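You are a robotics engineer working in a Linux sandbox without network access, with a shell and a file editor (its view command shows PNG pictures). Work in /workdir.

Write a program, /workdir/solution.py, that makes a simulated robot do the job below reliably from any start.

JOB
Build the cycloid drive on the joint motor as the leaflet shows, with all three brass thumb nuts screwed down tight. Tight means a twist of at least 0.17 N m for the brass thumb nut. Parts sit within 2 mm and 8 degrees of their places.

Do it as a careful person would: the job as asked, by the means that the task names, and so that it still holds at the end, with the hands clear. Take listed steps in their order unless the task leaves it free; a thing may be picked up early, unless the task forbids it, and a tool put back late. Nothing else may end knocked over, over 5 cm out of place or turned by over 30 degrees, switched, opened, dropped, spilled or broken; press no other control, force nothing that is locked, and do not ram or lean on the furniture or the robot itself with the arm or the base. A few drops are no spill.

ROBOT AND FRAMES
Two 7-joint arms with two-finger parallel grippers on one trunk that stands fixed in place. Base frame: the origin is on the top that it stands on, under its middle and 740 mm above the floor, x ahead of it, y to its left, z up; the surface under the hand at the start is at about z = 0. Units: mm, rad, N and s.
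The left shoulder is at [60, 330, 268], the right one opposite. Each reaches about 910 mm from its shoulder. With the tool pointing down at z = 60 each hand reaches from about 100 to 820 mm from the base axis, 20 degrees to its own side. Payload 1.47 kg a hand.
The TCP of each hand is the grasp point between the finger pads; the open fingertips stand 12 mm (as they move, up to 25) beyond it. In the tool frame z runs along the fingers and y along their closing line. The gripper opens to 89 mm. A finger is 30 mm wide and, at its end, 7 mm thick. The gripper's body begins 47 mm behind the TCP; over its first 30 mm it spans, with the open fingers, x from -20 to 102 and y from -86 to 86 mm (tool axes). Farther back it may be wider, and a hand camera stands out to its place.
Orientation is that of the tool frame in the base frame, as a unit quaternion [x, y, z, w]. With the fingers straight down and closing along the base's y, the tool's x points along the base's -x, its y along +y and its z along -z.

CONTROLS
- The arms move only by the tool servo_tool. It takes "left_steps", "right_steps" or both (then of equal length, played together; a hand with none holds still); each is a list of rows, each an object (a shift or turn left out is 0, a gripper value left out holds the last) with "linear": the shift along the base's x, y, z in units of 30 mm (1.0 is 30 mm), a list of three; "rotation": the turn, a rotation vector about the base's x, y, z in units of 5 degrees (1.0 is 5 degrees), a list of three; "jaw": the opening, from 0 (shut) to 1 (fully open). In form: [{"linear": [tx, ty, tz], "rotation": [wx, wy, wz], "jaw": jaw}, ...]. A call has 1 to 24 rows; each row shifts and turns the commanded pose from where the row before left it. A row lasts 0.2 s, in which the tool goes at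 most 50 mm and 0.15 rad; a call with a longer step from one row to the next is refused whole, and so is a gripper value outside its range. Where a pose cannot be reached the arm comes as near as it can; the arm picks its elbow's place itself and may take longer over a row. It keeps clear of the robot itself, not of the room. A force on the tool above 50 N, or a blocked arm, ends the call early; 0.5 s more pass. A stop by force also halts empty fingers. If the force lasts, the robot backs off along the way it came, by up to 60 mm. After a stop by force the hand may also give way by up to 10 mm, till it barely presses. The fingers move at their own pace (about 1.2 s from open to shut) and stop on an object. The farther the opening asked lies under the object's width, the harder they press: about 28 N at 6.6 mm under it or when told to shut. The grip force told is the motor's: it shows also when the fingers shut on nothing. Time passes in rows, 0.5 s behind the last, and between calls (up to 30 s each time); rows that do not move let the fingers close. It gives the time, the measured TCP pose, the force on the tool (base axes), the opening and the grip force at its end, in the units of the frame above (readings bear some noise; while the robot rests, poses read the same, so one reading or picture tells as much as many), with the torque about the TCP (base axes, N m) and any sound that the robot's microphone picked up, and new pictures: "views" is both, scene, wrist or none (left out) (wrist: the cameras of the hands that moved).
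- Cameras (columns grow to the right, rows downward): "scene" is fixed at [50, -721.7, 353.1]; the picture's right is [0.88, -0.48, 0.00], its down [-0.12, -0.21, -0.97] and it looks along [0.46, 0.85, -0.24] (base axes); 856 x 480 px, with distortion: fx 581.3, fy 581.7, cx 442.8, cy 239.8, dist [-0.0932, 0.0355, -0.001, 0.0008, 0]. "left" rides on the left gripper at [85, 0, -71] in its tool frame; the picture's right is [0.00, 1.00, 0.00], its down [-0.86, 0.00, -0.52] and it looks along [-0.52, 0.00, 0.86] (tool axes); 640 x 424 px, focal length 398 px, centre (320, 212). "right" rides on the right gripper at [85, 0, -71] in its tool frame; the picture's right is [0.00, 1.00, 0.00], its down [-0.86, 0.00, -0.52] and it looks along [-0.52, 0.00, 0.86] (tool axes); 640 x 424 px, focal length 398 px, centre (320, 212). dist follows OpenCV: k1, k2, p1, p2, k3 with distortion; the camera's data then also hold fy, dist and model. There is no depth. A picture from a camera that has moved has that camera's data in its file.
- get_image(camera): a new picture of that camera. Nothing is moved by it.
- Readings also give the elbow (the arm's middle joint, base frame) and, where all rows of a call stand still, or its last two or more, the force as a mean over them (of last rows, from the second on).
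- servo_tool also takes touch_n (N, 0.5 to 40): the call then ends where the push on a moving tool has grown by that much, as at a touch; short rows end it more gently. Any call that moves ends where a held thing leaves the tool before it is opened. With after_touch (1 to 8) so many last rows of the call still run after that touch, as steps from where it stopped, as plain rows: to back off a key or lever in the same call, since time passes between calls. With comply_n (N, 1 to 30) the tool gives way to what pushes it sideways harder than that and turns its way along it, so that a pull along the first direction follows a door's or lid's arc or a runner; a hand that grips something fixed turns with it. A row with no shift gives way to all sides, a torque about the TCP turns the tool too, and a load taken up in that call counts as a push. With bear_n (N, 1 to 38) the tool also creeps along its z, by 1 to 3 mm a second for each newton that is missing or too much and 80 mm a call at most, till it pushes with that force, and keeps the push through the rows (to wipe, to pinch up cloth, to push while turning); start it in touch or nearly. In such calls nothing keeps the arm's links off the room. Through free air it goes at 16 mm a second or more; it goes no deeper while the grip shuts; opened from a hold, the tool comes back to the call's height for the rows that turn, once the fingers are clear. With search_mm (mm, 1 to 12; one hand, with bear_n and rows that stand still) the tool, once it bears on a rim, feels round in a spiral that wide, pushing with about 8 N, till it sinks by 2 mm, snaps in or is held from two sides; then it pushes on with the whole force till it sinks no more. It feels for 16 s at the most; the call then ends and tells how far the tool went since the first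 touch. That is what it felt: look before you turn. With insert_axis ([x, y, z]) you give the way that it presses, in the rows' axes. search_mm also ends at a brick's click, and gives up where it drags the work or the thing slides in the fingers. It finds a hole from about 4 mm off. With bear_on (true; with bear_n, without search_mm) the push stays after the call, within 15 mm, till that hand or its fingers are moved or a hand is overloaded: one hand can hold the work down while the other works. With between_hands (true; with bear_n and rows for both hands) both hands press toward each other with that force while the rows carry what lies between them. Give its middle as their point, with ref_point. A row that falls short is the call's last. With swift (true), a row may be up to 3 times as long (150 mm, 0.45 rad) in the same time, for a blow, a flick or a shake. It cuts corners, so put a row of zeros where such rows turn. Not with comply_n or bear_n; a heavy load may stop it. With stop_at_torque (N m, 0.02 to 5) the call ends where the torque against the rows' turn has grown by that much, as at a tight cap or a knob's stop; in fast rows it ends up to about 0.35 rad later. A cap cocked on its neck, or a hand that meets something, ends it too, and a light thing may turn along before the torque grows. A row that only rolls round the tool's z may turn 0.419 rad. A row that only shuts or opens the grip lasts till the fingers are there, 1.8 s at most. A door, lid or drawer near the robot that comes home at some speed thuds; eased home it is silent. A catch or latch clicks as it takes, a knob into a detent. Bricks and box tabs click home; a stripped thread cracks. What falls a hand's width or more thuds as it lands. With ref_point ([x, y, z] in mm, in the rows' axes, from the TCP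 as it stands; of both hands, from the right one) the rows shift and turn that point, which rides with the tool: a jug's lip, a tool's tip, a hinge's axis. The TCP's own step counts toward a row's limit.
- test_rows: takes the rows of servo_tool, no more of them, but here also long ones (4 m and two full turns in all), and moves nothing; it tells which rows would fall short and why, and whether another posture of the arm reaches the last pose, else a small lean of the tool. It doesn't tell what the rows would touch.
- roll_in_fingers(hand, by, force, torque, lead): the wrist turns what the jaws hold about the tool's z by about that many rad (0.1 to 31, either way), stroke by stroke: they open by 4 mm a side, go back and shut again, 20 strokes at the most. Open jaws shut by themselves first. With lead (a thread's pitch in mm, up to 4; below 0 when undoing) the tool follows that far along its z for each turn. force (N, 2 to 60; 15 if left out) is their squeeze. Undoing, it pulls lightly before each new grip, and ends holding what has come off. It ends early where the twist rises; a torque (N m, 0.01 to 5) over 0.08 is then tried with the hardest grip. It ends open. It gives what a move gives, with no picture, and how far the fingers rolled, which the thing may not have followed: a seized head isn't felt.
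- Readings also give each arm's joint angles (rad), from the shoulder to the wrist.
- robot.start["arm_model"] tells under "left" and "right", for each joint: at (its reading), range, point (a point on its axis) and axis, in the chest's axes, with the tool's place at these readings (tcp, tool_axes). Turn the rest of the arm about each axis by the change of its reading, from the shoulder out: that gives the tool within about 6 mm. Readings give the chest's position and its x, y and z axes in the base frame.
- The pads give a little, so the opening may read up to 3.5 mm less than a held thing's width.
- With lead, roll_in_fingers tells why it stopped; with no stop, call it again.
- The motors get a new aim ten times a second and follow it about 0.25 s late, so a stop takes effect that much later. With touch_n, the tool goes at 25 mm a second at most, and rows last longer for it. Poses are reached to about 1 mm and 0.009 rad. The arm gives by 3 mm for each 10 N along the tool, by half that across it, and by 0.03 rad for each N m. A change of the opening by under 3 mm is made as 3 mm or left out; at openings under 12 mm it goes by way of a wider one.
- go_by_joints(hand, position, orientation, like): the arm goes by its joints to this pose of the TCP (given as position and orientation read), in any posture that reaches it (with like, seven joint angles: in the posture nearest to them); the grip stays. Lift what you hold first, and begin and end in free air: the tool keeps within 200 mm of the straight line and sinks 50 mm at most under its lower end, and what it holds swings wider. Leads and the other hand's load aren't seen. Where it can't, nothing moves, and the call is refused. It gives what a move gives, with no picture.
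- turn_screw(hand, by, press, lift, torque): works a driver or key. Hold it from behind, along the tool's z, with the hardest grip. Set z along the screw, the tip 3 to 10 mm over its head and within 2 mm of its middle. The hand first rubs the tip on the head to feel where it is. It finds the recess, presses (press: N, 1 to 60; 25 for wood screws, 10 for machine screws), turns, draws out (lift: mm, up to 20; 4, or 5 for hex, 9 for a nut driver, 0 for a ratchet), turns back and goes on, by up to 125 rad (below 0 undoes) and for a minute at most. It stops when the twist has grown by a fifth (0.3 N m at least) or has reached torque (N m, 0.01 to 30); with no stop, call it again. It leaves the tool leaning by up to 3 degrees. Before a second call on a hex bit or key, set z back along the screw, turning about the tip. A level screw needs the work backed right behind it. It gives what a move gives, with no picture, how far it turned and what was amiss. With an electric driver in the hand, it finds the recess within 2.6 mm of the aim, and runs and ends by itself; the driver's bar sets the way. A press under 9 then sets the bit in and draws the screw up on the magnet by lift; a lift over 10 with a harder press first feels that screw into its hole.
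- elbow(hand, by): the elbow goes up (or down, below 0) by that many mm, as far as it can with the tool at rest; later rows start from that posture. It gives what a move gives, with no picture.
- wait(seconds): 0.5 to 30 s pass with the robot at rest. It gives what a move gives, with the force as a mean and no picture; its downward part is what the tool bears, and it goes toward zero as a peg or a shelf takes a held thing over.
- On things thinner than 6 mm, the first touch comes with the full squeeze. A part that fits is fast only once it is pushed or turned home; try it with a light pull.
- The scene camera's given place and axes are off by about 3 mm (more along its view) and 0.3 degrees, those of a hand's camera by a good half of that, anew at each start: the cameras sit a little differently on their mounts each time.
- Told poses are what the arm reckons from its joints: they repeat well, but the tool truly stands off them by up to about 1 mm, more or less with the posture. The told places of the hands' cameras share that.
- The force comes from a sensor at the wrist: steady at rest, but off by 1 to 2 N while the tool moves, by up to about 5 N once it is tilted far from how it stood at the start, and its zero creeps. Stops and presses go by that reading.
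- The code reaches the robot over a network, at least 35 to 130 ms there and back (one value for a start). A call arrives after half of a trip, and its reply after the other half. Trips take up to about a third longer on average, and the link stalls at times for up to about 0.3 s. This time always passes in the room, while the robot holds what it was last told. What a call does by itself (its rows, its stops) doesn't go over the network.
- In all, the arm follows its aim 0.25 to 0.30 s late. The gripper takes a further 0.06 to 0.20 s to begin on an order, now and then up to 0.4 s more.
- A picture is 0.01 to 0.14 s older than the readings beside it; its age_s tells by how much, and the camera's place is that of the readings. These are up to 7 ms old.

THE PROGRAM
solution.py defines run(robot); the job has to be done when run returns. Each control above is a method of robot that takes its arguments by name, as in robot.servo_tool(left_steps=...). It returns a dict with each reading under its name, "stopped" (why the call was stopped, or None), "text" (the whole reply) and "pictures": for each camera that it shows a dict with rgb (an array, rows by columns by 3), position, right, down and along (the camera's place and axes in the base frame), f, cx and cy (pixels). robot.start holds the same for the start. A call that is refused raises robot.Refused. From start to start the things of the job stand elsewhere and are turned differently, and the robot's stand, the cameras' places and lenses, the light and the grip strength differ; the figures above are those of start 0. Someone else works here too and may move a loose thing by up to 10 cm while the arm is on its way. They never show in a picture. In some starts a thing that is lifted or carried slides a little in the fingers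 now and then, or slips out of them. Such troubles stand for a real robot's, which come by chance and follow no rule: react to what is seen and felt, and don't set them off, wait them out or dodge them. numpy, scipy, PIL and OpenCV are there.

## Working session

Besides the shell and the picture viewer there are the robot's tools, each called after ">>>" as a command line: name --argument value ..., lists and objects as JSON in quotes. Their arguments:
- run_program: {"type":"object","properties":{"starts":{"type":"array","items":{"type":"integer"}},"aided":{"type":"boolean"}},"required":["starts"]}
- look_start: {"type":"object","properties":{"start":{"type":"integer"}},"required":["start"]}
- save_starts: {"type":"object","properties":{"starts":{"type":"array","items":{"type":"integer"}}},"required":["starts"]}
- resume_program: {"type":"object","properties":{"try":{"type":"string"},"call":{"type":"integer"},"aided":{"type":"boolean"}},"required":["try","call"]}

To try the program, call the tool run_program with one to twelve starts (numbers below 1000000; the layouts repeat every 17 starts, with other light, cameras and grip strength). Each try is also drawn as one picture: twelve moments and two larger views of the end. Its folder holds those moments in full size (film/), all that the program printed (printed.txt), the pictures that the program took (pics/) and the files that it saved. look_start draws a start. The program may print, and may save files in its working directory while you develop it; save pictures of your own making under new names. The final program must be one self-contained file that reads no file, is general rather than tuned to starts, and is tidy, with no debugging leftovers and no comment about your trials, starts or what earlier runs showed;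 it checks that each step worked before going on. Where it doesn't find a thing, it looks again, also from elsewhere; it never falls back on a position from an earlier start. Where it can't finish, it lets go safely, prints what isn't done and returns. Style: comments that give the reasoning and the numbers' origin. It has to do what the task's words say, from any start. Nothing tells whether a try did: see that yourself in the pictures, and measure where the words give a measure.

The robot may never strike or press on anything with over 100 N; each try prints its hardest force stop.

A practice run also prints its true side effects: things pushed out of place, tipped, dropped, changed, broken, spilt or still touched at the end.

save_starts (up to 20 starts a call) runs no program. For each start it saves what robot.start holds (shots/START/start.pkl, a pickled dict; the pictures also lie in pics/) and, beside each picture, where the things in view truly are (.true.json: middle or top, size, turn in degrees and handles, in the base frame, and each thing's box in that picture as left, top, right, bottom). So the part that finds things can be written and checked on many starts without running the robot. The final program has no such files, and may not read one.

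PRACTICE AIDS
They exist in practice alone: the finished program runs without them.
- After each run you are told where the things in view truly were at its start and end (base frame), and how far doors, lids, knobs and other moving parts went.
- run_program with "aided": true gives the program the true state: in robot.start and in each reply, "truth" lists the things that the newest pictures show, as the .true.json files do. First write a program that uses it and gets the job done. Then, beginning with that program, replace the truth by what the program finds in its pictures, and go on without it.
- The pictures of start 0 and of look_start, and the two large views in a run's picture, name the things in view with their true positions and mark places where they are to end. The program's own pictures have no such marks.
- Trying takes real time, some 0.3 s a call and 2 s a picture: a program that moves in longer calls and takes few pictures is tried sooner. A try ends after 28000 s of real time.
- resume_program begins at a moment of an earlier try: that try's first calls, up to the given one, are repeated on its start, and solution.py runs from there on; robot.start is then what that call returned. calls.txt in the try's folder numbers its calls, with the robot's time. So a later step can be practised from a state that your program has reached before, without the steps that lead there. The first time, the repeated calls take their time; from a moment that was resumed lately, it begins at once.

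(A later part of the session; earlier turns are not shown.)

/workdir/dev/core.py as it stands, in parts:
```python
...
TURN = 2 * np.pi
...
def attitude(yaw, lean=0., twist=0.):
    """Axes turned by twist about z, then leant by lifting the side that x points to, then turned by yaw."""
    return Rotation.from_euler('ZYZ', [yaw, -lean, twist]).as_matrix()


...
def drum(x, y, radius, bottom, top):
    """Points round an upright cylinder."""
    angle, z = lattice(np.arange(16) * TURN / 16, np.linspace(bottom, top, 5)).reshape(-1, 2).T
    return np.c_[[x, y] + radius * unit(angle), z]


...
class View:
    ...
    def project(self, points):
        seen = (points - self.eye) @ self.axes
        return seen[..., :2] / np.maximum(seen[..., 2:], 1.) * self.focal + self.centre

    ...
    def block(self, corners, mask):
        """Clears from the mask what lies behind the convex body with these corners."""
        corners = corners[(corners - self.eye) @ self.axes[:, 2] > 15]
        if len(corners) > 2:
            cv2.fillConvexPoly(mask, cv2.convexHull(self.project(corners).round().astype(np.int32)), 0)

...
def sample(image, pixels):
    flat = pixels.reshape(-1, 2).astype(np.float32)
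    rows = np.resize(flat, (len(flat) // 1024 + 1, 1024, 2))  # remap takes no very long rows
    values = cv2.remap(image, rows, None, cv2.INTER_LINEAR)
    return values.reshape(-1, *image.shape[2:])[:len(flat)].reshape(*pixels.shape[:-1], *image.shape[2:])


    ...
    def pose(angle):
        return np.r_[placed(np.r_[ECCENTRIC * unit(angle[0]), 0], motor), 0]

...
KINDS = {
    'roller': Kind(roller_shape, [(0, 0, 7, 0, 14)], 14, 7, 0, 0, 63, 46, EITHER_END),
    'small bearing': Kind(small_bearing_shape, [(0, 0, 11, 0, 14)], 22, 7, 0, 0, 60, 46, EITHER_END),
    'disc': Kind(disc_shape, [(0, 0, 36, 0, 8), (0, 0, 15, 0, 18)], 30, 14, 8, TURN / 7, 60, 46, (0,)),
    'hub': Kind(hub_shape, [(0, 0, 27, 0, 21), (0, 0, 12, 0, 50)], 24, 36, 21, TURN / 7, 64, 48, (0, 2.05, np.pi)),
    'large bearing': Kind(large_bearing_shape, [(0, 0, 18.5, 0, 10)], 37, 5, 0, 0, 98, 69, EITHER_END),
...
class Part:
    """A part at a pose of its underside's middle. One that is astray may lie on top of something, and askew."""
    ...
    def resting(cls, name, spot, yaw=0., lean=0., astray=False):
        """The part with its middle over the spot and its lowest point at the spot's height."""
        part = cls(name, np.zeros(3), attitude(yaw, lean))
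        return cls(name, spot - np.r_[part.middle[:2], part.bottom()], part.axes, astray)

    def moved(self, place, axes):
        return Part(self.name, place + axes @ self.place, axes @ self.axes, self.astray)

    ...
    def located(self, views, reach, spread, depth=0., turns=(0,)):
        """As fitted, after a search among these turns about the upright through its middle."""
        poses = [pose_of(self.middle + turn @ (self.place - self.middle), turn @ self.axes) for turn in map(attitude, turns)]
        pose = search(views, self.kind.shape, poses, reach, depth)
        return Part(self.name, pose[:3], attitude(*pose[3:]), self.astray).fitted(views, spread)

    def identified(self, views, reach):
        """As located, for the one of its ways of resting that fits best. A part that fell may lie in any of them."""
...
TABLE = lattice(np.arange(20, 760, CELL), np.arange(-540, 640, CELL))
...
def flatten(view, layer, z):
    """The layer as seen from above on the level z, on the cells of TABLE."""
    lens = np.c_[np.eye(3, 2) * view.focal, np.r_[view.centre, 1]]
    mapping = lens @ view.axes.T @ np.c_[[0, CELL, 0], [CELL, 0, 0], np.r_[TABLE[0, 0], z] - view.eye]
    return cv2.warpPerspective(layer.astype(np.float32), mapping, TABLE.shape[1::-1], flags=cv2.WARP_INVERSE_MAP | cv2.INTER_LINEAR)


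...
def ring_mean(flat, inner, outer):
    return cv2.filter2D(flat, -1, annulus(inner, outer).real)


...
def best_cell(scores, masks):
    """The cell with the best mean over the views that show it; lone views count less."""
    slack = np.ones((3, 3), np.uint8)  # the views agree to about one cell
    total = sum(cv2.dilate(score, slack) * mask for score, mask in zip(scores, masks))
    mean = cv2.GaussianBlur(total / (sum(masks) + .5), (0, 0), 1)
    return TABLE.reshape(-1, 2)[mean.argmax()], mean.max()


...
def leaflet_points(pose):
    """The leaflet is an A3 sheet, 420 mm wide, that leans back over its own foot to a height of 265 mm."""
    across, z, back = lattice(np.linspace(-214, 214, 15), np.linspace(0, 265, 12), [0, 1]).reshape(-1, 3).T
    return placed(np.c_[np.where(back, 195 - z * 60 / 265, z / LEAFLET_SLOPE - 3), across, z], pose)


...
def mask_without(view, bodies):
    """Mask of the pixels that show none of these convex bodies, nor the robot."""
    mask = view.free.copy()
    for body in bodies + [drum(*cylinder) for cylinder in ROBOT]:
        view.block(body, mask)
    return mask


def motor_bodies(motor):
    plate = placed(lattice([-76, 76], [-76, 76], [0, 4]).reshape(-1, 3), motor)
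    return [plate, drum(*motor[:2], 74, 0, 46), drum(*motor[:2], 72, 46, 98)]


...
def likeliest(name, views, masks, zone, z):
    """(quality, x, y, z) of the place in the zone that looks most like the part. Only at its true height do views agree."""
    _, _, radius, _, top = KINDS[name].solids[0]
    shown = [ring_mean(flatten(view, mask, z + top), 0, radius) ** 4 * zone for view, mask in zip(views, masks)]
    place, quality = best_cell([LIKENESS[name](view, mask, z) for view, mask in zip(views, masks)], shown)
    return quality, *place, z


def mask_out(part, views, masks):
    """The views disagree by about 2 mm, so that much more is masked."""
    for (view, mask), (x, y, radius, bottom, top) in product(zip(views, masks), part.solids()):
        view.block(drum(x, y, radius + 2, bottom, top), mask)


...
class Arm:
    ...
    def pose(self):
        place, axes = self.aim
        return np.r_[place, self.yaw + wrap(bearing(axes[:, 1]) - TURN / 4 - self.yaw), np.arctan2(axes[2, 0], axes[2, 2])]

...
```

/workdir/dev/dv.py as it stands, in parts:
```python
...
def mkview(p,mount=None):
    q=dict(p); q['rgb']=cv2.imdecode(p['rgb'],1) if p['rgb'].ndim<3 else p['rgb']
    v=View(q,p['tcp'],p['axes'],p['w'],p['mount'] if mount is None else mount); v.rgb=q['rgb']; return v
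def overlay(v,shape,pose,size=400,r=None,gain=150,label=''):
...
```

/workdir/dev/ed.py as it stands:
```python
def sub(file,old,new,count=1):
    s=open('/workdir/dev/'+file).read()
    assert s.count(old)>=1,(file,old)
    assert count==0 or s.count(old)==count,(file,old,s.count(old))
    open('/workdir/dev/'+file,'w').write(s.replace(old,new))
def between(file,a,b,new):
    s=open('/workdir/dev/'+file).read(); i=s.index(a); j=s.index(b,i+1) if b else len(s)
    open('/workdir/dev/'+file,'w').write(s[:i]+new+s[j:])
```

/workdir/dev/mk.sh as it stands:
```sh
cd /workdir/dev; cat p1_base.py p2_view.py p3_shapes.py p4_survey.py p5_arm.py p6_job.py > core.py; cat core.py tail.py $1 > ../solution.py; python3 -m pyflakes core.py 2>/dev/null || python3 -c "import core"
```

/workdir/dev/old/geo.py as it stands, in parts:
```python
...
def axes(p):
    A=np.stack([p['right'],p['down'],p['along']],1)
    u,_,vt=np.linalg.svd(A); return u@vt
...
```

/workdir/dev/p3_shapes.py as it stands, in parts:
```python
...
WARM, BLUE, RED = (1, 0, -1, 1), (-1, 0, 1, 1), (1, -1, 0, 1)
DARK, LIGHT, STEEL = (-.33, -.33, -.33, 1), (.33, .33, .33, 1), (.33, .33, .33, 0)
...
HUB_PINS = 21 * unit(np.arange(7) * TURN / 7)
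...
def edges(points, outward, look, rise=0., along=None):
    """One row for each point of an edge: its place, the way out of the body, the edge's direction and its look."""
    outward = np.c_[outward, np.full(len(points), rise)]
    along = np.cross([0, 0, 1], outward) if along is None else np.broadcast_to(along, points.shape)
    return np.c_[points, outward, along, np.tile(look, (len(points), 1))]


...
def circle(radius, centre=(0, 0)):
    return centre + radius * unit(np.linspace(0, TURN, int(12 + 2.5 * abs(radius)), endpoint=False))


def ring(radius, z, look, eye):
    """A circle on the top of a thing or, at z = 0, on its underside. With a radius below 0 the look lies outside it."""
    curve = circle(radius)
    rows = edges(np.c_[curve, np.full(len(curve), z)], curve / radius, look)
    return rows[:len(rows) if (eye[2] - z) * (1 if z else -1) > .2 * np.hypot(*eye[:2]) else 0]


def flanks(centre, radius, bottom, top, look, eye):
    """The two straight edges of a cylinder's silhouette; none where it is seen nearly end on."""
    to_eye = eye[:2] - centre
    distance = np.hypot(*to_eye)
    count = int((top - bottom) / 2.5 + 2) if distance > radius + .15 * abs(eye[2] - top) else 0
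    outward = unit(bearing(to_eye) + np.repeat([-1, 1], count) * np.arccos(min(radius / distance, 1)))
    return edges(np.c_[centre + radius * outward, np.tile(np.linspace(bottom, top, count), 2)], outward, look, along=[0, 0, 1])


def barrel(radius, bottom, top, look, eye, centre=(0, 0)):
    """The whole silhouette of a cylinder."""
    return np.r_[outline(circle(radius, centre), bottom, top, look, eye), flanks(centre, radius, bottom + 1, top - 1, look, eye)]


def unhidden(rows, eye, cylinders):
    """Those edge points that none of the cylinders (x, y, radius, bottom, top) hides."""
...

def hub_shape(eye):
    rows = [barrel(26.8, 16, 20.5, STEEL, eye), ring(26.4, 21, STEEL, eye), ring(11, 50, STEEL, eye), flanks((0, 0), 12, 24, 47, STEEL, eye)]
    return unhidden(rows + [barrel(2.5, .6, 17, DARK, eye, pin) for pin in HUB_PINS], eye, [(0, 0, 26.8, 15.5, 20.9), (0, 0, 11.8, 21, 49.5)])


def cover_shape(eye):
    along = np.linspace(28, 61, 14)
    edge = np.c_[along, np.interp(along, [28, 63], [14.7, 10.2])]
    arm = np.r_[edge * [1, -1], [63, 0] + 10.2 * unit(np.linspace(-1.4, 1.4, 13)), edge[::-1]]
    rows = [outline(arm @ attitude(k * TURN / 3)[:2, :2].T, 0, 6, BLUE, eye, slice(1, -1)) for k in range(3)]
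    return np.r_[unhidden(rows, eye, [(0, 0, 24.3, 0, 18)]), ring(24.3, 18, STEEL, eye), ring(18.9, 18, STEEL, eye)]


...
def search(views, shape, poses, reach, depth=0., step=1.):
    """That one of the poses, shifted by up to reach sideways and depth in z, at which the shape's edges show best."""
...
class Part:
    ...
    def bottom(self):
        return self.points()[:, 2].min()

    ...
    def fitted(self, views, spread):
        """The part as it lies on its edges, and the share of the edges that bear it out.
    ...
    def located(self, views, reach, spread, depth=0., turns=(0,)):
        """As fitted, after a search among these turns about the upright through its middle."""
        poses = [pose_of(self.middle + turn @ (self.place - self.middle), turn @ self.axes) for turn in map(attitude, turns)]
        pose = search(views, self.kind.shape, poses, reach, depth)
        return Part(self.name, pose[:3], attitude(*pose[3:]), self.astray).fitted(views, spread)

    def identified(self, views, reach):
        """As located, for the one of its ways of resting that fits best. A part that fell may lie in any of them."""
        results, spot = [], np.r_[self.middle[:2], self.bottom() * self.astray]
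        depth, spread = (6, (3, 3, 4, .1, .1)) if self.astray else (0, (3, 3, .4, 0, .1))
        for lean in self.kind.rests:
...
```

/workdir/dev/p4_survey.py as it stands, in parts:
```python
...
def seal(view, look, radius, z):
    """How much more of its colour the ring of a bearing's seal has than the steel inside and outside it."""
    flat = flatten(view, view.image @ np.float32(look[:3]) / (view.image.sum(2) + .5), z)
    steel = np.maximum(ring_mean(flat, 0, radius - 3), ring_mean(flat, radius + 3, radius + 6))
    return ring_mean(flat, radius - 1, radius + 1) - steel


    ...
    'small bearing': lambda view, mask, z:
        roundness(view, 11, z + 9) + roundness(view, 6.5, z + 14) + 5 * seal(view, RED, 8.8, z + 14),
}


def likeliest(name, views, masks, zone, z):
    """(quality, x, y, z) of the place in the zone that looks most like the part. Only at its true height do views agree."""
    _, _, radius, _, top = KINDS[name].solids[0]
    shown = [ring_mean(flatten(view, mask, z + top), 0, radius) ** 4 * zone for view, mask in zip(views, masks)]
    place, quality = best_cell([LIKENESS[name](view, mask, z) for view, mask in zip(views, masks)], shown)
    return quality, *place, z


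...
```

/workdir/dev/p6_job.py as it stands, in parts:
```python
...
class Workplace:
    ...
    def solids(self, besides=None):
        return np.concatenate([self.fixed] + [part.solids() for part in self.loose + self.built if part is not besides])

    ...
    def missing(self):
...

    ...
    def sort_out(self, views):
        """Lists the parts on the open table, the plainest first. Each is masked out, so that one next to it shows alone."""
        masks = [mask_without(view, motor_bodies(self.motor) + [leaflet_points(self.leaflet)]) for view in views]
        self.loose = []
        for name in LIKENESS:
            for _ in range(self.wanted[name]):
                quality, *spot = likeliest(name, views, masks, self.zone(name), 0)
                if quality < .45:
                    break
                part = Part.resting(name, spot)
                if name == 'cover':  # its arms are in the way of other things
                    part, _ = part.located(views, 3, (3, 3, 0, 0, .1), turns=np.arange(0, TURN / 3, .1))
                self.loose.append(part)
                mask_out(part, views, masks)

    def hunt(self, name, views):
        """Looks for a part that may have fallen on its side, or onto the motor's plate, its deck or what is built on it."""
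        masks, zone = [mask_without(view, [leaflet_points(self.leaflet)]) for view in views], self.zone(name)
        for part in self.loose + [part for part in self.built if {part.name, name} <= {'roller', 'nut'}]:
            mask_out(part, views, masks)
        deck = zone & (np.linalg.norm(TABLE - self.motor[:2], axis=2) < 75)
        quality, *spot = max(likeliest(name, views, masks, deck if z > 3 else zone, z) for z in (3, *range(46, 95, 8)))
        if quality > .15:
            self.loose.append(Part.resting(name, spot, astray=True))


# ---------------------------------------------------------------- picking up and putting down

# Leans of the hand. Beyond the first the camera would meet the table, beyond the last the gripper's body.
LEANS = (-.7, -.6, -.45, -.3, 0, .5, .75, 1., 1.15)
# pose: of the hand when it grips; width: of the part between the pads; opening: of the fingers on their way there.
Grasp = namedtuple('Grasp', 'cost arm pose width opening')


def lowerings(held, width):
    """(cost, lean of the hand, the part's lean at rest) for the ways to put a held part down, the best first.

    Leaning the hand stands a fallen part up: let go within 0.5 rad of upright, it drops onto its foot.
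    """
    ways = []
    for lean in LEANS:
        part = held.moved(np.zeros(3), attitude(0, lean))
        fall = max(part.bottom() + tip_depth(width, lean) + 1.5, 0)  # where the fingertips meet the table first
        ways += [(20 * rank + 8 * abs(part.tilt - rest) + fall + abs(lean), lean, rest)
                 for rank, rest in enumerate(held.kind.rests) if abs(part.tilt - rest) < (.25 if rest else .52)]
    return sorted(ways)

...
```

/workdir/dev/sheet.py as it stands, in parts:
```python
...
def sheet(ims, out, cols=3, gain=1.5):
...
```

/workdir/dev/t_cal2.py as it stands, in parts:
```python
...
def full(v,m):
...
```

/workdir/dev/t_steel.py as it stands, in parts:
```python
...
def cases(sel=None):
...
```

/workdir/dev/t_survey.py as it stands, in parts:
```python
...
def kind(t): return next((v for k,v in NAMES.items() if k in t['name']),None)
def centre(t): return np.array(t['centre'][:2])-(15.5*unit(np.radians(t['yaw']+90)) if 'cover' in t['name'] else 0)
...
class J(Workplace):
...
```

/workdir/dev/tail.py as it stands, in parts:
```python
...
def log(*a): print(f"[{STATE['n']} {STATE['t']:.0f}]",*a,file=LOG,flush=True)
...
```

View /workdir/pics/s.png

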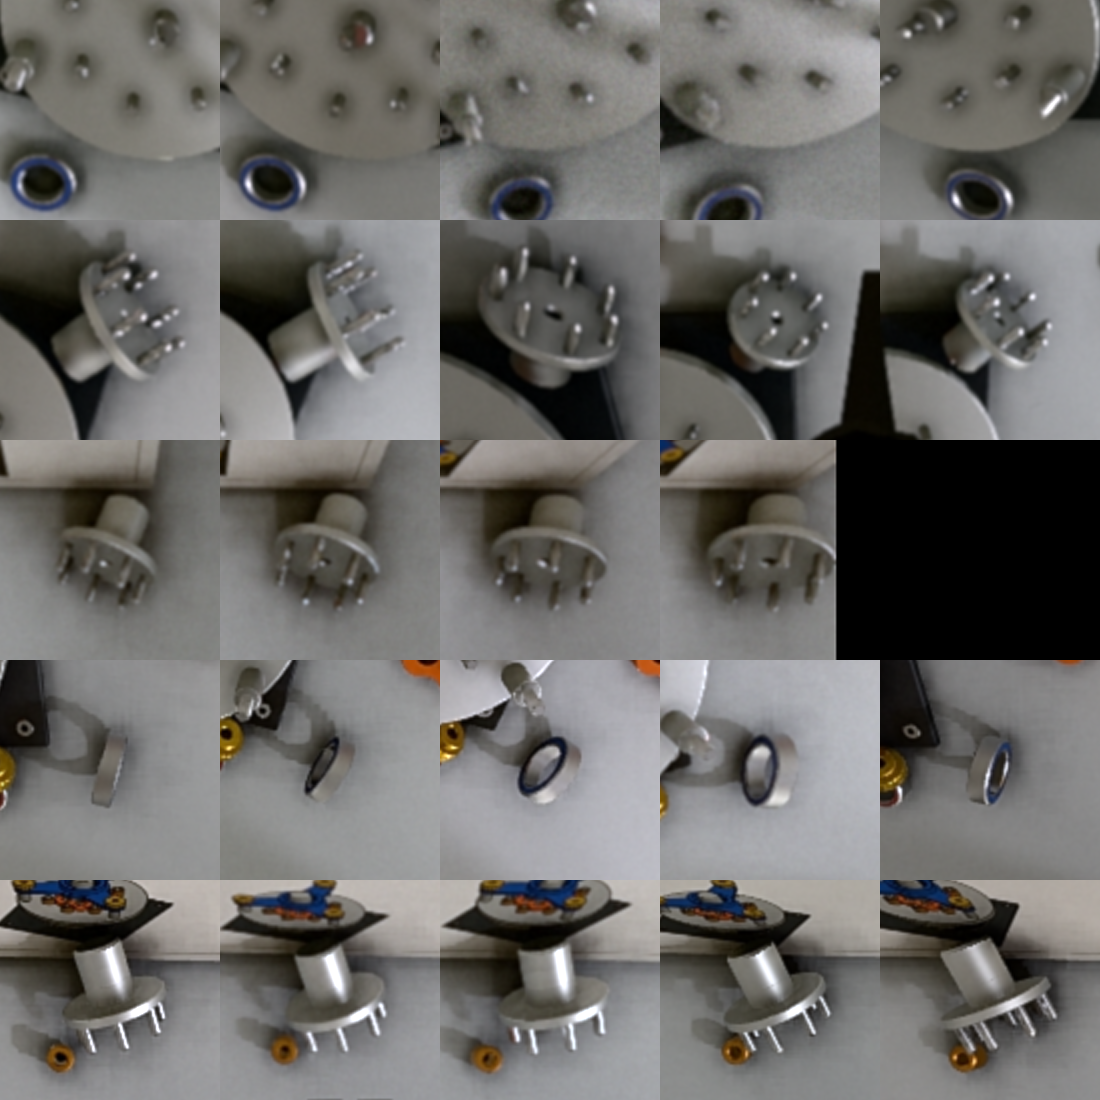

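```bash
cd /workdir/dev; cat > t_hunt.py <<'E'
from t_steel import *
import pickle,os
def clutter(view,mask,radius,z):
    ax,ay=np.gradient(flatten(view,np.log(view.image.mean(2)+.1),z)); e=ax**2+ay**2
    m=flatten(view,cv2.erode(mask,np.ones((5,5))),z)
    return ring_mean(m*e/(e+.06**2),0,radius)
SEL=[('030_start12',287,'hub'),('030_start13',289,'hub'),('030_start15',204,'hub'),('030_start16',249,'hub'),('030_start16',249,'large bearing'),('030_start16',153,'large bearing'),('027_start1',518,'small bearing')]
for run,n,V,T,motor,leaf,P in cases([s[:2] for s in SEL]):
  for name in [s[2] for s in SEL if s[:2]==(run,n)]:
    j=J(); j.motor,j.leaflet=motor,leaf
    for t in T:
        if kind(t)!=name:
            k=kind(t); h={'roller':7,'nut':6.5,'hub':25,'disc':9,'cover':9,'large bearing':5,'small bearing':7}[k]
            j.loose.append(Part.resting(k,np.r_[centre(t),t['centre'][2]-h],np.radians(t['yaw']+90)))
    true=[t for t in T if kind(t)==name][0]; print(run,n,name,true['centre'],true['tilt'],len(V))
    masks=[mask_without(v,[leaflet_points(leaf)]+(motor_bodies(motor)[1:] if true['centre'][2]<40 else [])) for v in V]
    for p in j.loose: mask_out(p,V,masks)
    zone=j.zone(name); _,_,radius,_,top=KINDS[name].solids[0]; z0=0 if true['centre'][2]<40 else 46
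    for how in ('like','clutter'):
        zn=zone.copy() if not z0 else zone&(np.linalg.norm(TABLE-motor[:2],axis=2)<75)
        for k in range(3):
            if how=='like': q,*spot=likeliest(name,V,masks,zn,z0+3*(not z0))
            else:
                z=z0+radius*.8
                place,q=best_cell([clutter(v,m,radius,z) for v,m in zip(V,masks)],[ring_mean(flatten(v,m,z),0,radius)**2*zn for v,m in zip(V,masks)]); spot=[*place,z0]
            zn&=np.linalg.norm(TABLE-spot[:2],axis=2)>radius+8
            c=np.r_[spot]; W=[v for v,m in zip(V,masks) if sample(m,v.project(c[None]+[0,0,10]))[0]>0]; W=sorted(W,key=lambda v:np.linalg.norm(v.eye-c))[:3]
            t0=time.time(); p,sh=Part.resting(name,c,astray=True).identified(W,12) if W else (None,0)
            print(f'   {how} q{q:.2f}',c,'d',round(np.hypot(*(c[:2]-true['centre'][:2]))),f'share {sh:.2f}',p and p.middle,p and round(p.tilt,2),f'{time.time()-t0:.0f}s')
E
python3 t_hunt.py
```

```text
Still running in the background as job /tmp/bash_jobs.1000/e9018da5ead1 (pid 6456).
```

```bash
cat /tmp/bash_jobs.1000/e9018da5ead1/stdout /tmp/bash_jobs.1000/e9018da5ead1/stderr; uptime; top -bn1 | head -12
```

```text
 09:23:16 up  7:49,  0 users,  load average: 1.06, 0.99, 0.58
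top - 09:23:17 up  7:49,  0 users,  load average: 1.06, 0.99, 0.58
Tasks: 82 total, 2 running, 80 sleep, 0 d-sleep, 0 stopped, 0 zombie
%Cpu(s): 41.9 us, 11.6 sy,  0.0 ni, 44.2 id,  0.0 wa,  0.0 hi,  0.0 si,  2.3 st 
MiB Mem :   3984.7 total,   3271.0 free,    618.9 used,    328.4 buff/cache     
MiB Swap:      0.0 total,      0.0 free,      0.0 used.   3365.9 avail Mem 

  PID USER      PR  NI    VIRT    RES    SHR S  %CPU  %MEM     TIME+ COMMAND
 6459 agent     20   0  820796 363792  49684 R 103.3   8.9  10:36.08 python3.13
    1 root      10 -10   66624  13780   9916 S   0.0   0.3   1:57.65 process_a+
    2 root      20   0       0      0      0 S   0.0   0.0   0:00.01 kthreadd
    3 root      20   0       0      0      0 S   0.0   0.0   0:00.00 pool_work+
    4 root       0 -20       0      0      0 I   0.0   0.0   0:00.00 kworker/R+
```

```bash
cat /tmp/bash_jobs.1000/e9018da5ead1/stdout /tmp/bash_jobs.1000/e9018da5ead1/stderr
```

```text
030_start12 287 hub [360.0, -87.0, 25.0] 107 16
   like q0.48 [284.  84.   3.] d 187 share 0.21 [281.35  80.32  33.7 ] 0.02 26s
   like q0.43 [372. -92.   3.] d 13 share 0.33 [367.53 -86.28  32.78] 0.04 22s
   like q0.35 [234. 362.   3.] d 466 share 0.24 [232.5  365.04  31.6 ] 0.02 29s
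   clutter q0.63 [376. -80.   0.] d 17 share 0.26 [371.25 -84.3   29.99] 0.07 23s
   clutter q0.45 [ 348. -108.    0.] d 24 share 0.30 [358.96 -96.69  28.84] 0.1 28s
   clutter q0.44 [394. -44.   0.] d 55 share 0.25 [391.29 -46.94  37.02] 0.04 15s
030_start13 289 hub [540.0, -265.0, 22.0] 118 16
   like q0.52 [ 532. -266.    3.] d 8 share 0.36 [ 540.09 -263.     34.8 ] 0.09 26s
   like q0.33 [ 450. -120.    3.] d 171 share 0.21 [ 444.34 -115.11   37.5 ] 0.05 28s
   like q0.31 [ 406. -174.    3.] d 162 share 0.18 [ 409.59 -169.39   38.78] 0.0 22s
   clutter q0.62 [ 536. -258.    0.] d 8 share 0.35 [ 540.11 -262.8    36.16] 0.08 24s
   clutter q0.41 [ 422. -120.    0.] d 187 share 0.25 [ 408.86 -114.5    40.32] 0.04 26s
   clutter q0.41 [418.  -6.   0.] d 286 share 0.20 [403.62 -16.28  43.2 ] 0.05 16s
030_start15 204 hub [449.0, -106.0, 22.0] 118 8
   like q0.48 [460. 390.   3.] d 496 share 0.13 [457.51 395.7   32.78] 0.04 8s
   like q0.47 [302. 456.   3.] d 581 share 0.17 [299.52 456.26  39.74] 0.04 9s
   like q0.47 [ 456. -104.    3.] d 7 share 0.50 [ 449.72 -104.76   28.53] 0.03 18s
   clutter q0.57 [ 458. -108.    0.] d 9 share 0.48 [ 449.26 -104.78   27.6 ] 0.03 17s
   clutter q0.42 [416. 136.   0.] d 244 share 0.19 [403.44 136.68  42.27] 0.03 23s
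   clutter q0.38 [410.  10.   0.] d 122 share 0.16 [406.04   1.8   37.38] 0.01 20s
030_start16 153 large bearing [253.0, -177.0, 19.0] 90 8
   like q0.56 [ 254. -176.    3.] d 1 share 0.74 [ 252.57 -176.48   17.2 ] 1.55 4s
   like q0.53 [274.   0.   3.] d 178 share 0.36 [284.28   8.28  17.88] 1.54 4s
   like q0.52 [ 404. -128.    3.] d 159 share 0.12 [ 398.47 -126.77   12.03] 0.02 6s
   clutter q0.51 [276.   6.   0.] d 184 share 0.26 [283.47   3.04  13.08] 1.54 4s
   clutter q0.49 [412.  -8.   0.] d 232 share 0.14 [397.35 -14.02   3.63] 0.01 6s
   clutter q0.49 [ 412. -128.    0.] d 166 share 0.24 [ 415.11 -116.38   27.29] 1.49 5s
030_start16 249 hub [557.0, 17.0, 28.0] 75 16
   like q0.43 [566.  18.   3.] d 9 share 0.37 [567.85  17.    44.14] 0.04 27s
   like q0.38 [228.  14.   3.] d 329 share 0.12 [224.25  12.87  31.38] 0.02 30s
   like q0.37 [268. 268.   3.] d 383 share 0.14 [266.91 269.74  30.74] 0.05 29s
   clutter q0.61 [550.  14.   0.] d 8 share 0.34 [563.7   19.61  32.41] 0.0 27s
   clutter q0.44 [554.  54.   0.] d 37 share 0.37 [564.46  42.15  41.64] 0.05 27s
   clutter q0.40 [362. 514.   0.] d 534 share 0.09 [361.89 517.44  29.32] 0.03 29s
030_start16 249 large bearing [253.0, -177.0, 19.0] 90 16
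   like q0.60 [278.   2.   3.] d 181 share 0.30 [285.95   9.38  23.01] 1.57 5s
   like q0.59 [ 258. -178.    3.] d 5 share 0.67 [ 252.46 -175.87   18.23] 1.56 5s
   like q0.58 [ 276. -140.    3.] d 44 share 0.30 [ 264.39 -141.52   24.65] 1.56 5s
   clutter q0.59 [ 256. -174.    0.] d 4 share 0.66 [ 252.43 -175.87   18.13] 1.57 6s
   clutter q0.56 [ 408. -136.    0.] d 160 share 0.44 [ 407.22 -124.39   10.19] 1.55 5s
   clutter q0.55 [408.   0.   0.] d 235 share 0.29 [393.55   0.58  11.22] 1.55 5s
027_start1 518 small bearing [290.0, 11.0, 53.0] 180 16
   like q1.29 [290.  12.  46.] d 1 share 0.78 [290.83  11.95  55.08] 0.02 4s
   like q0.57 [334.  28.  46.] d 47 share 0.52 [335.3   27.28  52.75] 1.54 4s
   like q0.53 [366.   2.  46.] d 77 share 0.23 [369.59   9.97  51.94] 1.55 4s
   clutter q0.84 [290.  12.  46.] d 1 share 0.78 [290.83  11.95  55.08] 0.02 5s
   clutter q0.74 [338.  28.  46.] d 51 share 0.40 [338.27  27.59  49.55] 1.57 3s
   clutter q0.74 [406.  32.  46.] d 118 share 0.51 [398.78  30.4   62.07] 1.53 4s
```

```bash
cd /workdir/dev; cat > t_hub.py <<'E'
from t_steel import *
import pickle,os
SEL=[('030_start12',287),('030_start13',289),('030_start15',204)]
if not os.path.exists('hubs.pkl'):
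    D=[]
    for run,n,V,T,motor,leaf,P in cases(SEL):
        t=[t for t in T if kind(t)=='hub'][0]; c=np.array(t['centre'])
        W=[v for v in V if sample(v.free,v.project(c[None]+[[30,0,0],[-30,0,0],[0,30,0],[0,-30,0]])).min()>0]
        D.append((t,[dict(P[k]) for k in P if any(np.allclose(P[k]['tcp'],v.hand[0]) and P[k]['rgb'] is not None and k<=n and k>n-60 for v in sorted(W,key=lambda v:np.linalg.norm(v.eye-c))[:3])]))
    pickle.dump(D,open('hubs.pkl','wb'))
D=pickle.load(open('hubs.pkl','rb')); ims=[]
for t,ps in D:
    W=[mkview(p) for p in ps][:3]; c=np.array(t['centre']); res=[]; t0=time.time()
    for k in range(12):
        p=Part.resting('hub',np.r_[0,0,0.],k*TURN/12,2.05); mid=p.place+25*p.axes[:,2]
        p=p.moved(np.r_[(c-mid)[:2],0],np.eye(3))
        res.append(p.located(W,4,(3,3,3,.1,.2),0))
    res.sort(key=lambda r:-r[1]); print(t['centre'],t['yaw'],t['tilt'],len(W),[(round(s,2),p.pose) for p,s in res[:3]],time.time()-t0)
    ims+=[overlay(v,hub_shape,res[0][0].pose,330) for v in W]
sheet(ims,'/workdir/pics/s.png',3,1)
E
time python3 t_hub.py
```

```text
[360.0, -87.0, 25.0] -117.0 107 3 [(np.float64(0.33), array([ 377.13, -108.1 ,   33.86,   -0.97,    2.03,    0.01])), (np.float64(0.31), array([382.14, -98.06,  33.49,  -0.5 ,   2.02,   0.05])), (np.float64(0.29), array([ 361.85, -105.74,   32.26,   -1.6 ,    2.02,   -0.01]))] 1.56632661819458
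[540.0, -265.0, 22.0] -157.0 118 3 [(np.float64(0.34), array([ 518.57, -251.62,   35.24,    2.63,    2.1 ,    0.04])), (np.float64(0.32), array([ 524.25, -274.07,   33.88,   -2.56,    2.07,    0.03])), (np.float64(0.32), array([ 516.1 , -260.76,   33.14,   -3.13,    2.03,   -0.11]))] 1.5416362285614014
[449.0, -106.0, 22.0] 147.0 118 2 [(np.float64(0.36), array([465.26, -83.1 ,  34.6 ,   1.05,   2.01,  -0.01])), (np.float64(0.33), array([471.39, -96.54,  32.66,   0.54,   2.05,  -0.03])), (np.float64(0.29), array([ 443.5 , -119.81,   33.57,   -2.13,    2.04,   -0.05]))] 1.0489532947540283
real	0m53.053s
user	0m52.575s
sys	0m0.560s
```

View /workdir/pics/s.png

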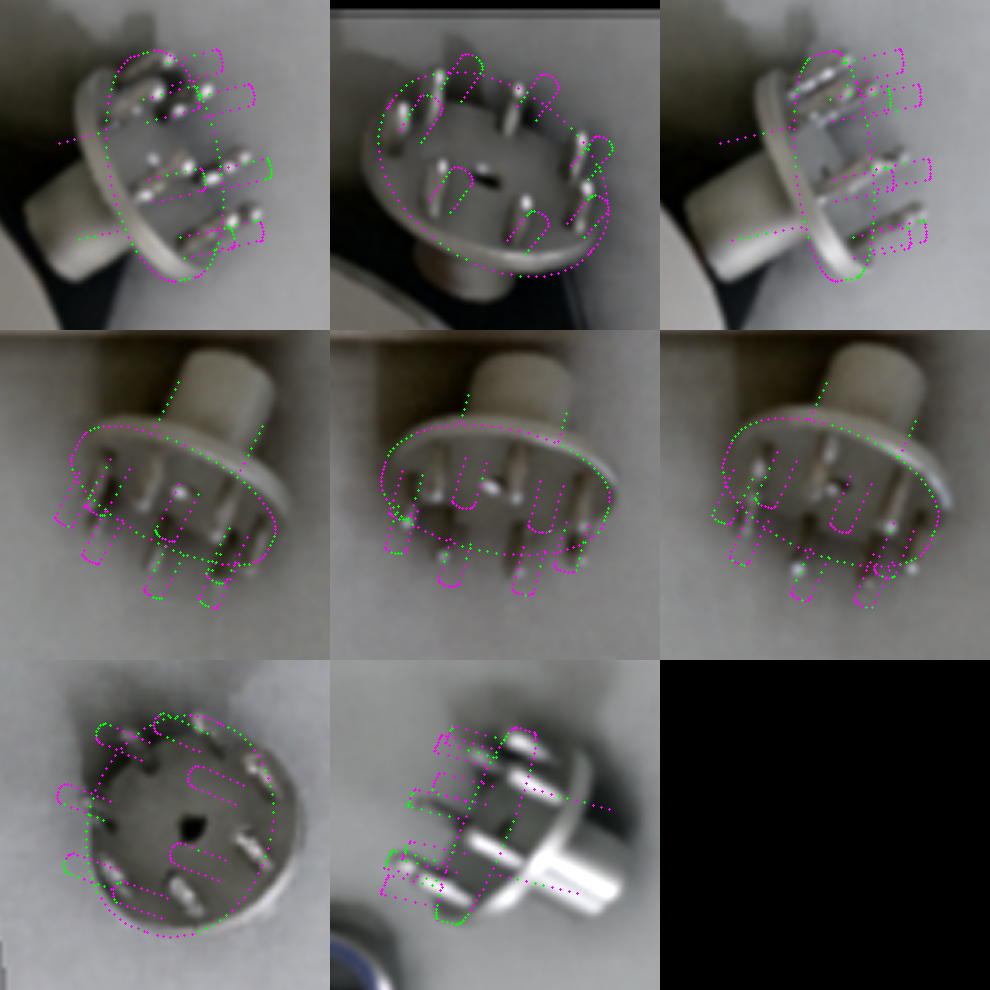

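```bash
cd /workdir/dev; python3 - <<'E'
from ed import *
between('p3_shapes.py','def hub_shape','def cover_shape','''def hub_shape(eye):
    rows = [barrel(26.8, 16, 20.5, STEEL, eye), ring(26.4, 21, STEEL, eye), ring(11, 50, STEEL, eye)]
    if eye[2] > .7 * np.hypot(*eye[:2]):
        rows += [flanks((0, 0), 12, 24, 47, STEEL, eye)] + [barrel(2.5, .6, 17, DARK, eye, pin) for pin in HUB_PINS]
    else:  # toppled: the pins are left out, as their turn is not known
        rows += [barrel(12, 21, 49.5, STEEL, eye), ring(26.4, 16, STEEL, eye, up=False)]
    return unhidden(rows, eye, [(0, 0, 26.8, 15.5, 20.9), (0, 0, 11.8, 21, 49.5)])


''')
between('p3_shapes.py','def ring(','def flanks','''def ring(radius, z, look, eye, up=True):
    """A circle on a face that looks up, or down if not up or at z = 0. With a radius below 0 the look lies outside it."""
    curve = circle(radius)
    rows = edges(np.c_[curve, np.full(len(curve), z)], curve / radius, look)
    return rows[:len(rows) if (eye[2] - z) * (1 if z and up else -1) > .2 * np.hypot(*eye[:2]) else 0]


''')
sub('p3_shapes.py','search(views, self.kind.shape, poses, reach, depth)','search(views, self.kind.shape, poses, reach, depth, max(reach / 9, 1))')
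E
sh mk.sh; cat > t_hub.py <<'E'
from t_steel import *
import pickle,os
D=pickle.load(open('hubs.pkl','rb')); ims=[]
for (t,ps),spot in zip(D,[(376,-80,0),(536,-258,0),(458,-108,0)]):
    W=[mkview(p) for p in ps][:3]; c=np.array(t['centre']); res=[]; t0=time.time()
    p,s=Part.resting('hub',np.array(spot,float),astray=True).identified(W,27)
    print(t['centre'],t['tilt'],p.place+25*p.axes[:,2],p.pose,s,time.time()-t0)
    ims+=[overlay(v,hub_shape,p.pose,300) for v in W]
sheet(ims,'/workdir/pics/s.png',4,1)
E
time python3 t_hub.py
```

```text
[360.0, -87.0, 25.0] 107 [366.84 -85.56  21.34] [365.99 -86.57  -3.63  -2.27   0.05   2.62] 0.3424242424242424 6.366616249084473
[540.0, -265.0, 22.0] 118 [ 541.28 -265.55   19.43] [ 521.24 -256.07   30.99    2.7     2.05    0.04] 0.7114624505928854 5.9631781578063965
[449.0, -106.0, 22.0] 118 [ 449.08 -105.07   16.43] [ 449.2  -105.82   -8.56   -1.41    0.03    2.24] 0.4794238683127572 4.186913728713989
real	0m17.854s
user	0m17.932s
sys	0m1.524s
```

View /workdir/pics/s.png

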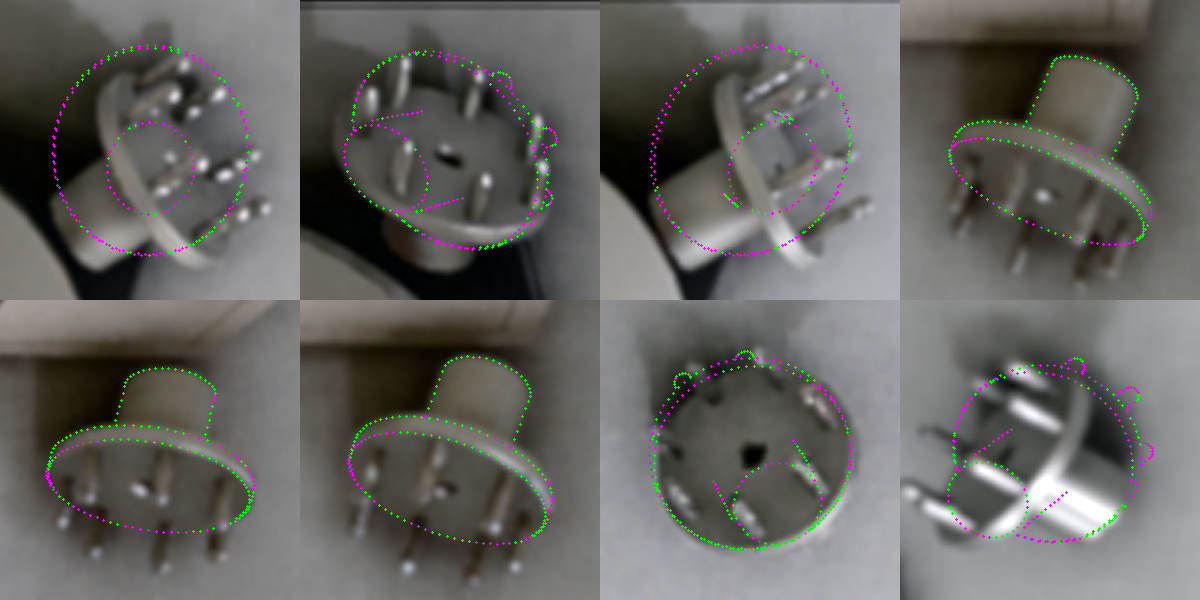

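```bash
cd /workdir/dev; cat > t_hub.py <<'E'
from t_steel import *
import pickle,os
D=pickle.load(open('hubs.pkl','rb')); ims=[]
for (t,ps),spot in zip(D,[(376,-80,0),(536,-258,0),(458,-108,0)]):
    W=[mkview(p) for p in ps][:3]; c=np.array(t['centre']); res=[]; t0=time.time(); print(t['centre'],t['tilt'])
    for turns in np.arange(24).reshape(4,6)*TURN/24:
        p,s=Part.resting('hub',np.array(spot,float),0,2.05,True).located(W,27,(3,3,4,.1,.1),6,turns)
        q,r=p.located(W,4,(3,3,4,.1,.1),4,(-.15,0,.15))
        print('  ',p.place+25*p.axes[:,2],p.pose[3:5],round(s,2),'|',q.place+25*q.axes[:,2],q.pose[3:5],round(r,2))
E
time python3 t_hub.py
```

```text
[360.0, -87.0, 25.0] 107
   [362.31 -87.07  29.48] [1.32 2.06] 0.37 | [361.38 -84.74  25.18] [1.34 2.04] 0.35
   [360.92 -85.38  20.92] [1.49 2.02] 0.37 | [361.47 -84.79  25.16] [1.34 2.04] 0.36
   [362.5  -79.49  15.71] [-1.82  2.03] 0.41 | [362.19 -79.25  15.33] [-1.81  2.03] 0.4
   [362.2  -87.46  22.76] [-0.52  2.04] 0.35 | [359.98 -86.15  23.05] [-0.56  2.  ] 0.54
[540.0, -265.0, 22.0] 118
   [ 529.34 -258.73   21.02] [0.25 2.09] 0.43 | [ 527.75 -262.3    14.95] [0.25 2.13] 0.43
   [ 541.28 -265.55   19.43] [2.7  2.05] 0.71 | [ 541.36 -265.43   19.85] [2.7  2.05] 0.71
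   [ 558.58 -266.76   22.61] [-2.07  2.06] 0.39 | [ 558.84 -264.64   28.77] [-2.03  2.13] 0.35
   [ 555.81 -255.32   20.34] [-0.28  1.99] 0.42 | [ 555.54 -255.46   19.83] [-0.32  1.98] 0.41
[449.0, -106.0, 22.0] 118
   [ 449.52 -106.5    15.31] [0.54 2.09] 0.42 | [ 449.65 -106.41   20.21] [0.67 2.1 ] 0.6
   [ 454.37 -101.66   15.98] [1.48 2.05] 0.41 | [ 451.54 -104.21   13.38] [1.37 2.1 ] 0.44
   [ 452.46 -104.29   14.47] [-2.62  2.06] 0.39 | [ 452.49 -104.37   14.82] [-2.63  2.04] 0.41
   [ 450.74 -100.84   14.36] [-0.23  2.05] 0.43 | [ 451.17 -103.38   16.01] [-0.02  2.05] 0.4
real	0m8.540s
user	0m8.752s
sys	0m0.468s
```

```bash
cd /workdir/dev; python3 - <<'E'
from ed import *
sub('p3_shapes.py','''        return Part(self.name, pose[:3], attitude(*pose[3:]), self.astray).fitted(views, spread)

    def identified(self, views, reach):
        """As located, for the one of its ways of resting that fits best. A part that fell may lie in any of them."""
        results, spot = [], np.r_[self.middle[:2], self.bottom() * self.astray]
''','''        part, share = Part(self.name, pose[:3], attitude(*pose[3:]), self.astray).fitted(views, spread)
        return (part, share) if reach <= 9 else part.located(views, 4, spread, min(depth, 4), (-.15, 0, .15))

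    def identified(self, views, reach):
        """As located, for the one of its ways of resting that fits best. A part that fell may lie in any of them."""
        results, spot = [], np.r_[self.middle[:2], self.bottom() * self.astray]
        reach *= 2.5 if self.name == 'hub' and reach > 4 else 1  # toppled, its middle lies well off that of its outline
''')
sub('p3_shapes.py','''"""As fitted, after a search among these turns about the upright through its middle."""''','''"""As fitted, after a search among these turns about the upright through its middle. A wide one is made twice."""''')
between('p6_job.py','    def hunt(self','# ---------------------------------------------------------------- picking','''    def hunt(self, name, views):
        """Looks for a part that may have fallen on its side, or onto the motor's plate, its deck or what is built on it.

        The likeliest places, two on the motor and three beside it, are tested by fitting the part's edges there.
        """
        masks, zone, found = [mask_without(view, [leaflet_points(self.leaflet)]) for view in views], self.zone(name), []

        def test(quality, *spot):
            middle = np.add([spot], [0, 0, 7])
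            showing = [view for view, mask in zip(views, masks) if sample(mask, view.project(middle))[0]]
            if quality > .15 and showing:
                nearest = sorted(showing, key=lambda view: np.linalg.norm(view.eye - middle))[:3]
                part, share = Part.resting(name, spot, astray=True).identified(nearest, 9)
                found.append((share + quality / 2, part))

        for part in self.loose + [part for part in self.built if {part.name, name} <= {'roller', 'nut'}]:
            mask_out(part, views, masks)
        deck = zone & (np.linalg.norm(TABLE - self.motor[:2], axis=2) < 75)
        for place in sorted(likeliest(name, views, masks, deck, z) for z in range(46, 95, 8))[-2:]:
            test(*place)
        for view, mask in zip(views, masks):
            view.block(drum(*self.motor[:2], 72, 38, 46), mask)
        for _ in range(3):
            place = likeliest(name, views, masks, zone, 3)
            zone &= np.linalg.norm(TABLE - place[1:3], axis=2) > 25
            test(*place)
        if found:
            self.loose.append(max(found, key=lambda result: result[0])[1])


''')
sub('p6_job.py',"if quality < .45:","if quality < (.6 if name in BARE_STEEL else .45):")
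sub('p4_survey.py','''def likeliest(''','''def likeliest(''')
sub('p4_survey.py','''5 * seal(view, RED, 8.8, z + 14),
}
''','''5 * seal(view, RED, 8.8, z + 14),
}
BARE_STEEL = ('hub', 'large bearing', 'small bearing')  # known by round edges alone, which other things half match
''')
E
sh mk.sh; cat > t_hunt.py <<'E'
from t_steel import *
import dv
SEL=[('030_start12',287),('030_start13',289),('030_start15',204),('030_start16',249),('030_start16',343),('027_start1',518)]
_i=Part.identified
def ident(s,*a):
    r=_i(s,*a); print('      ',s.middle,'->',r[0].middle,round(r[0].tilt,2),round(r[1],2),flush=True); return r
Part.identified=ident
for run,n,V,T,motor,leaf,P in cases([SEL[int(k)] for k in sys.argv[1:]]):
    j=J(); j.motor,j.leaflet=motor,leaf
    j.wanted={name:sum(kind(t)==name and (t['centre'][2]<40 or name not in('roller','nut')) for t in T) for name in KINDS}
    j.sort_out(V); print(run,n,j.missing(),flush=True)
    for name in j.missing():
        t0=time.time(); j.hunt(name,V); p=j.loose[-1]; print('  ',name,[(t['centre'],t['tilt']) for t in T if kind(t)==name][:1],'found',p.name,p.middle,round(p.tilt,2),round(time.time()-t0),flush=True)
E
(python3 t_hunt.py 0 1 2 > o1.txt 2>&1 &  python3 t_hunt.py 3 4 5 > o2.txt 2>&1; wait); cat o1.txt o2.txt
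```

```text
030_start12 287 ['hub']
       [304. -30.  98.] -> [291.89 -30.01  66.26] 2.17 0.29
       [308. -32. 106.] -> [280.77 -43.68  81.19] 2.06 0.31
       [372. -92.  39.] -> [351.68 -80.48  19.61] 1.88 0.8
       [362. -66.  39.] -> [351.73 -80.5   19.73] 1.88 0.75
       [284.  84.  39.] -> [278.8   82.85  26.47] 0.1 0.24
   hub [([360.0, -87.0, 25.0], 107)] found hub [351.68 -80.48  19.61] 1.88 53
030_start13 289 ['hub', 'cover']
       [ 344. -104.   90.] -> [ 336.27 -117.62   66.75] 2.97 0.45
       [ 342. -106.   82.] -> [ 337.81 -102.03   86.89] 0.04 0.33
       [ 532. -266.   39.] -> [ 550.15 -269.61   14.62] 2.05 0.72
       [396.  -2.  39.] -> [398.33 -21.51  24.22] 2.0 0.36
       [ 450. -120.   39.] -> [ 440.21 -104.87   20.33] 1.95 0.38
   hub [([540.0, -265.0, 22.0], 118)] found hub [ 550.15 -269.61   14.62] 2.05 54
       [ 340.  -108.    74.5] -> [ 338.63 -109.96   70.36] 0.3 0.83
       [ 338.  -108.    66.5] -> [ 338.63 -109.96   70.36] 0.3 0.83
       [ 298.  -156.    15.5] -> [ 288.34 -146.96   19.26] 0.02 0.13
       [ 328.  -158.    15.5] -> [ 324.47 -148.45   20.42] 0.06 0.14
       [ 314.  -184.    15.5] -> [ 323.66 -189.69   22.7 ] 0.03 0.06
   cover [([333.0, -123.0, 62.0], 17)] found cover [ 338.63 -109.96   70.36] 0.3 69
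030_start15 204 ['hub']
       [346.  28. 130.] -> [338.98   2.93 110.3 ] 2.01 0.29
       [340.  22. 106.] -> [322.6   26.98 100.77] 0.02 0.2
       [ 456. -104.   39.] -> [ 442.03 -112.22   15.52] 2.1 0.62
       [302. 456.  39.] -> [296.02 440.56  28.36] 2.12 0.37
       [460. 390.  39.] -> [434.32 387.5   20.15] 2.03 0.39
   hub [([449.0, -106.0, 22.0], 118)] found hub [ 442.03 -112.22   15.52] 2.1 30
030_start16 249 ['hub', 'large bearing']
       [356. -86. 106.] -> [349.26 -86.31  89.76] 0.06 0.2
       [352. -84.  98.] -> [342.46 -96.06  65.89] 2.04 0.28
       [566.  18.  39.] -> [552.29   6.68  20.75] 2.11 0.52
       [268. 268.  39.] -> [263.96 269.58  25.83] 0.15 0.15
       [228.  14.  39.] -> [220.26  13.66  24.6 ] 0.07 0.16
   hub [([557.0, 17.0, 28.0], 75)] found hub [552.29   6.68  20.75] 2.11 53
       [338. -74.  59.] -> [328.56 -79.36  69.48] 1.56 0.22
       [334. -74.  51.] -> [323.45 -71.54  56.49] 1.52 0.3
       [ 256. -176.    8.] -> [ 252.46 -175.87   18.23] 1.56 0.67
       [ 400. -132.    8.] -> [ 407.81 -123.2    13.6 ] 1.53 0.39
       [278.  -2.   8.] -> [287.05   0.85  19.53] 1.55 0.39
   large bearing [([253.0, -177.0, 19.0], 90)] found large bearing [ 252.46 -175.87   18.23] 1.56 42
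030_start16 343 ['hub', 'large bearing']
       [384. -54. 114.] -> [387.13 -79.06 100.  ] 2.11 0.25
       [396. -80.  82.] -> [410.09 -70.35  60.22] 2.15 0.36
       [566.  18.  39.] -> [565.53  20.37  28.03] 0.09 0.4
       [226.  14.  39.] -> [219.6   21.05  25.13] 0.03 0.15
       [436. 226.  39.] -> [432.57 237.31  26.35] 0.18 0.24
   hub [([557.0, 17.0, 28.0], 75)] found hub [565.53  20.37  28.03] 0.09 49
       [338. -74.  59.] -> [327.4  -80.07  71.15] 1.57 0.28
       [336. -72.  51.] -> [325.85 -81.05  66.74] 1.55 0.31
       [ 276. -134.    8.] -> [ 265.94 -125.35   25.45] 1.51 0.34
       [276.  -2.   8.] -> [283.48   0.42  14.14] 1.53 0.29
       [ 400. -128.    8.] -> [ 407.94 -125.13   11.46] 1.54 0.4
   large bearing [([253.0, -177.0, 19.0], 90)] found large bearing [ 407.94 -125.13   11.46] 1.54 41
027_start1 518 ['small bearing']
       [294.  12.  61.] -> [290.83  11.95  55.08] 0.02 0.78
       [290.  12.  53.] -> [290.83  11.95  55.08] 0.02 0.78
       [274.  98.  10.] -> [277.05  98.64  16.18] 1.55 0.53
       [274. -36.  10.] -> [273.21 -37.19   4.1 ] 1.57 0.59
       [406.  92.  10.] -> [405.87  96.09  10.85] 1.53 0.29
   small bearing [([290.0, 11.0, 53.0], 180)] found small bearing [290.83  11.95  55.08] 0.02 30
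```

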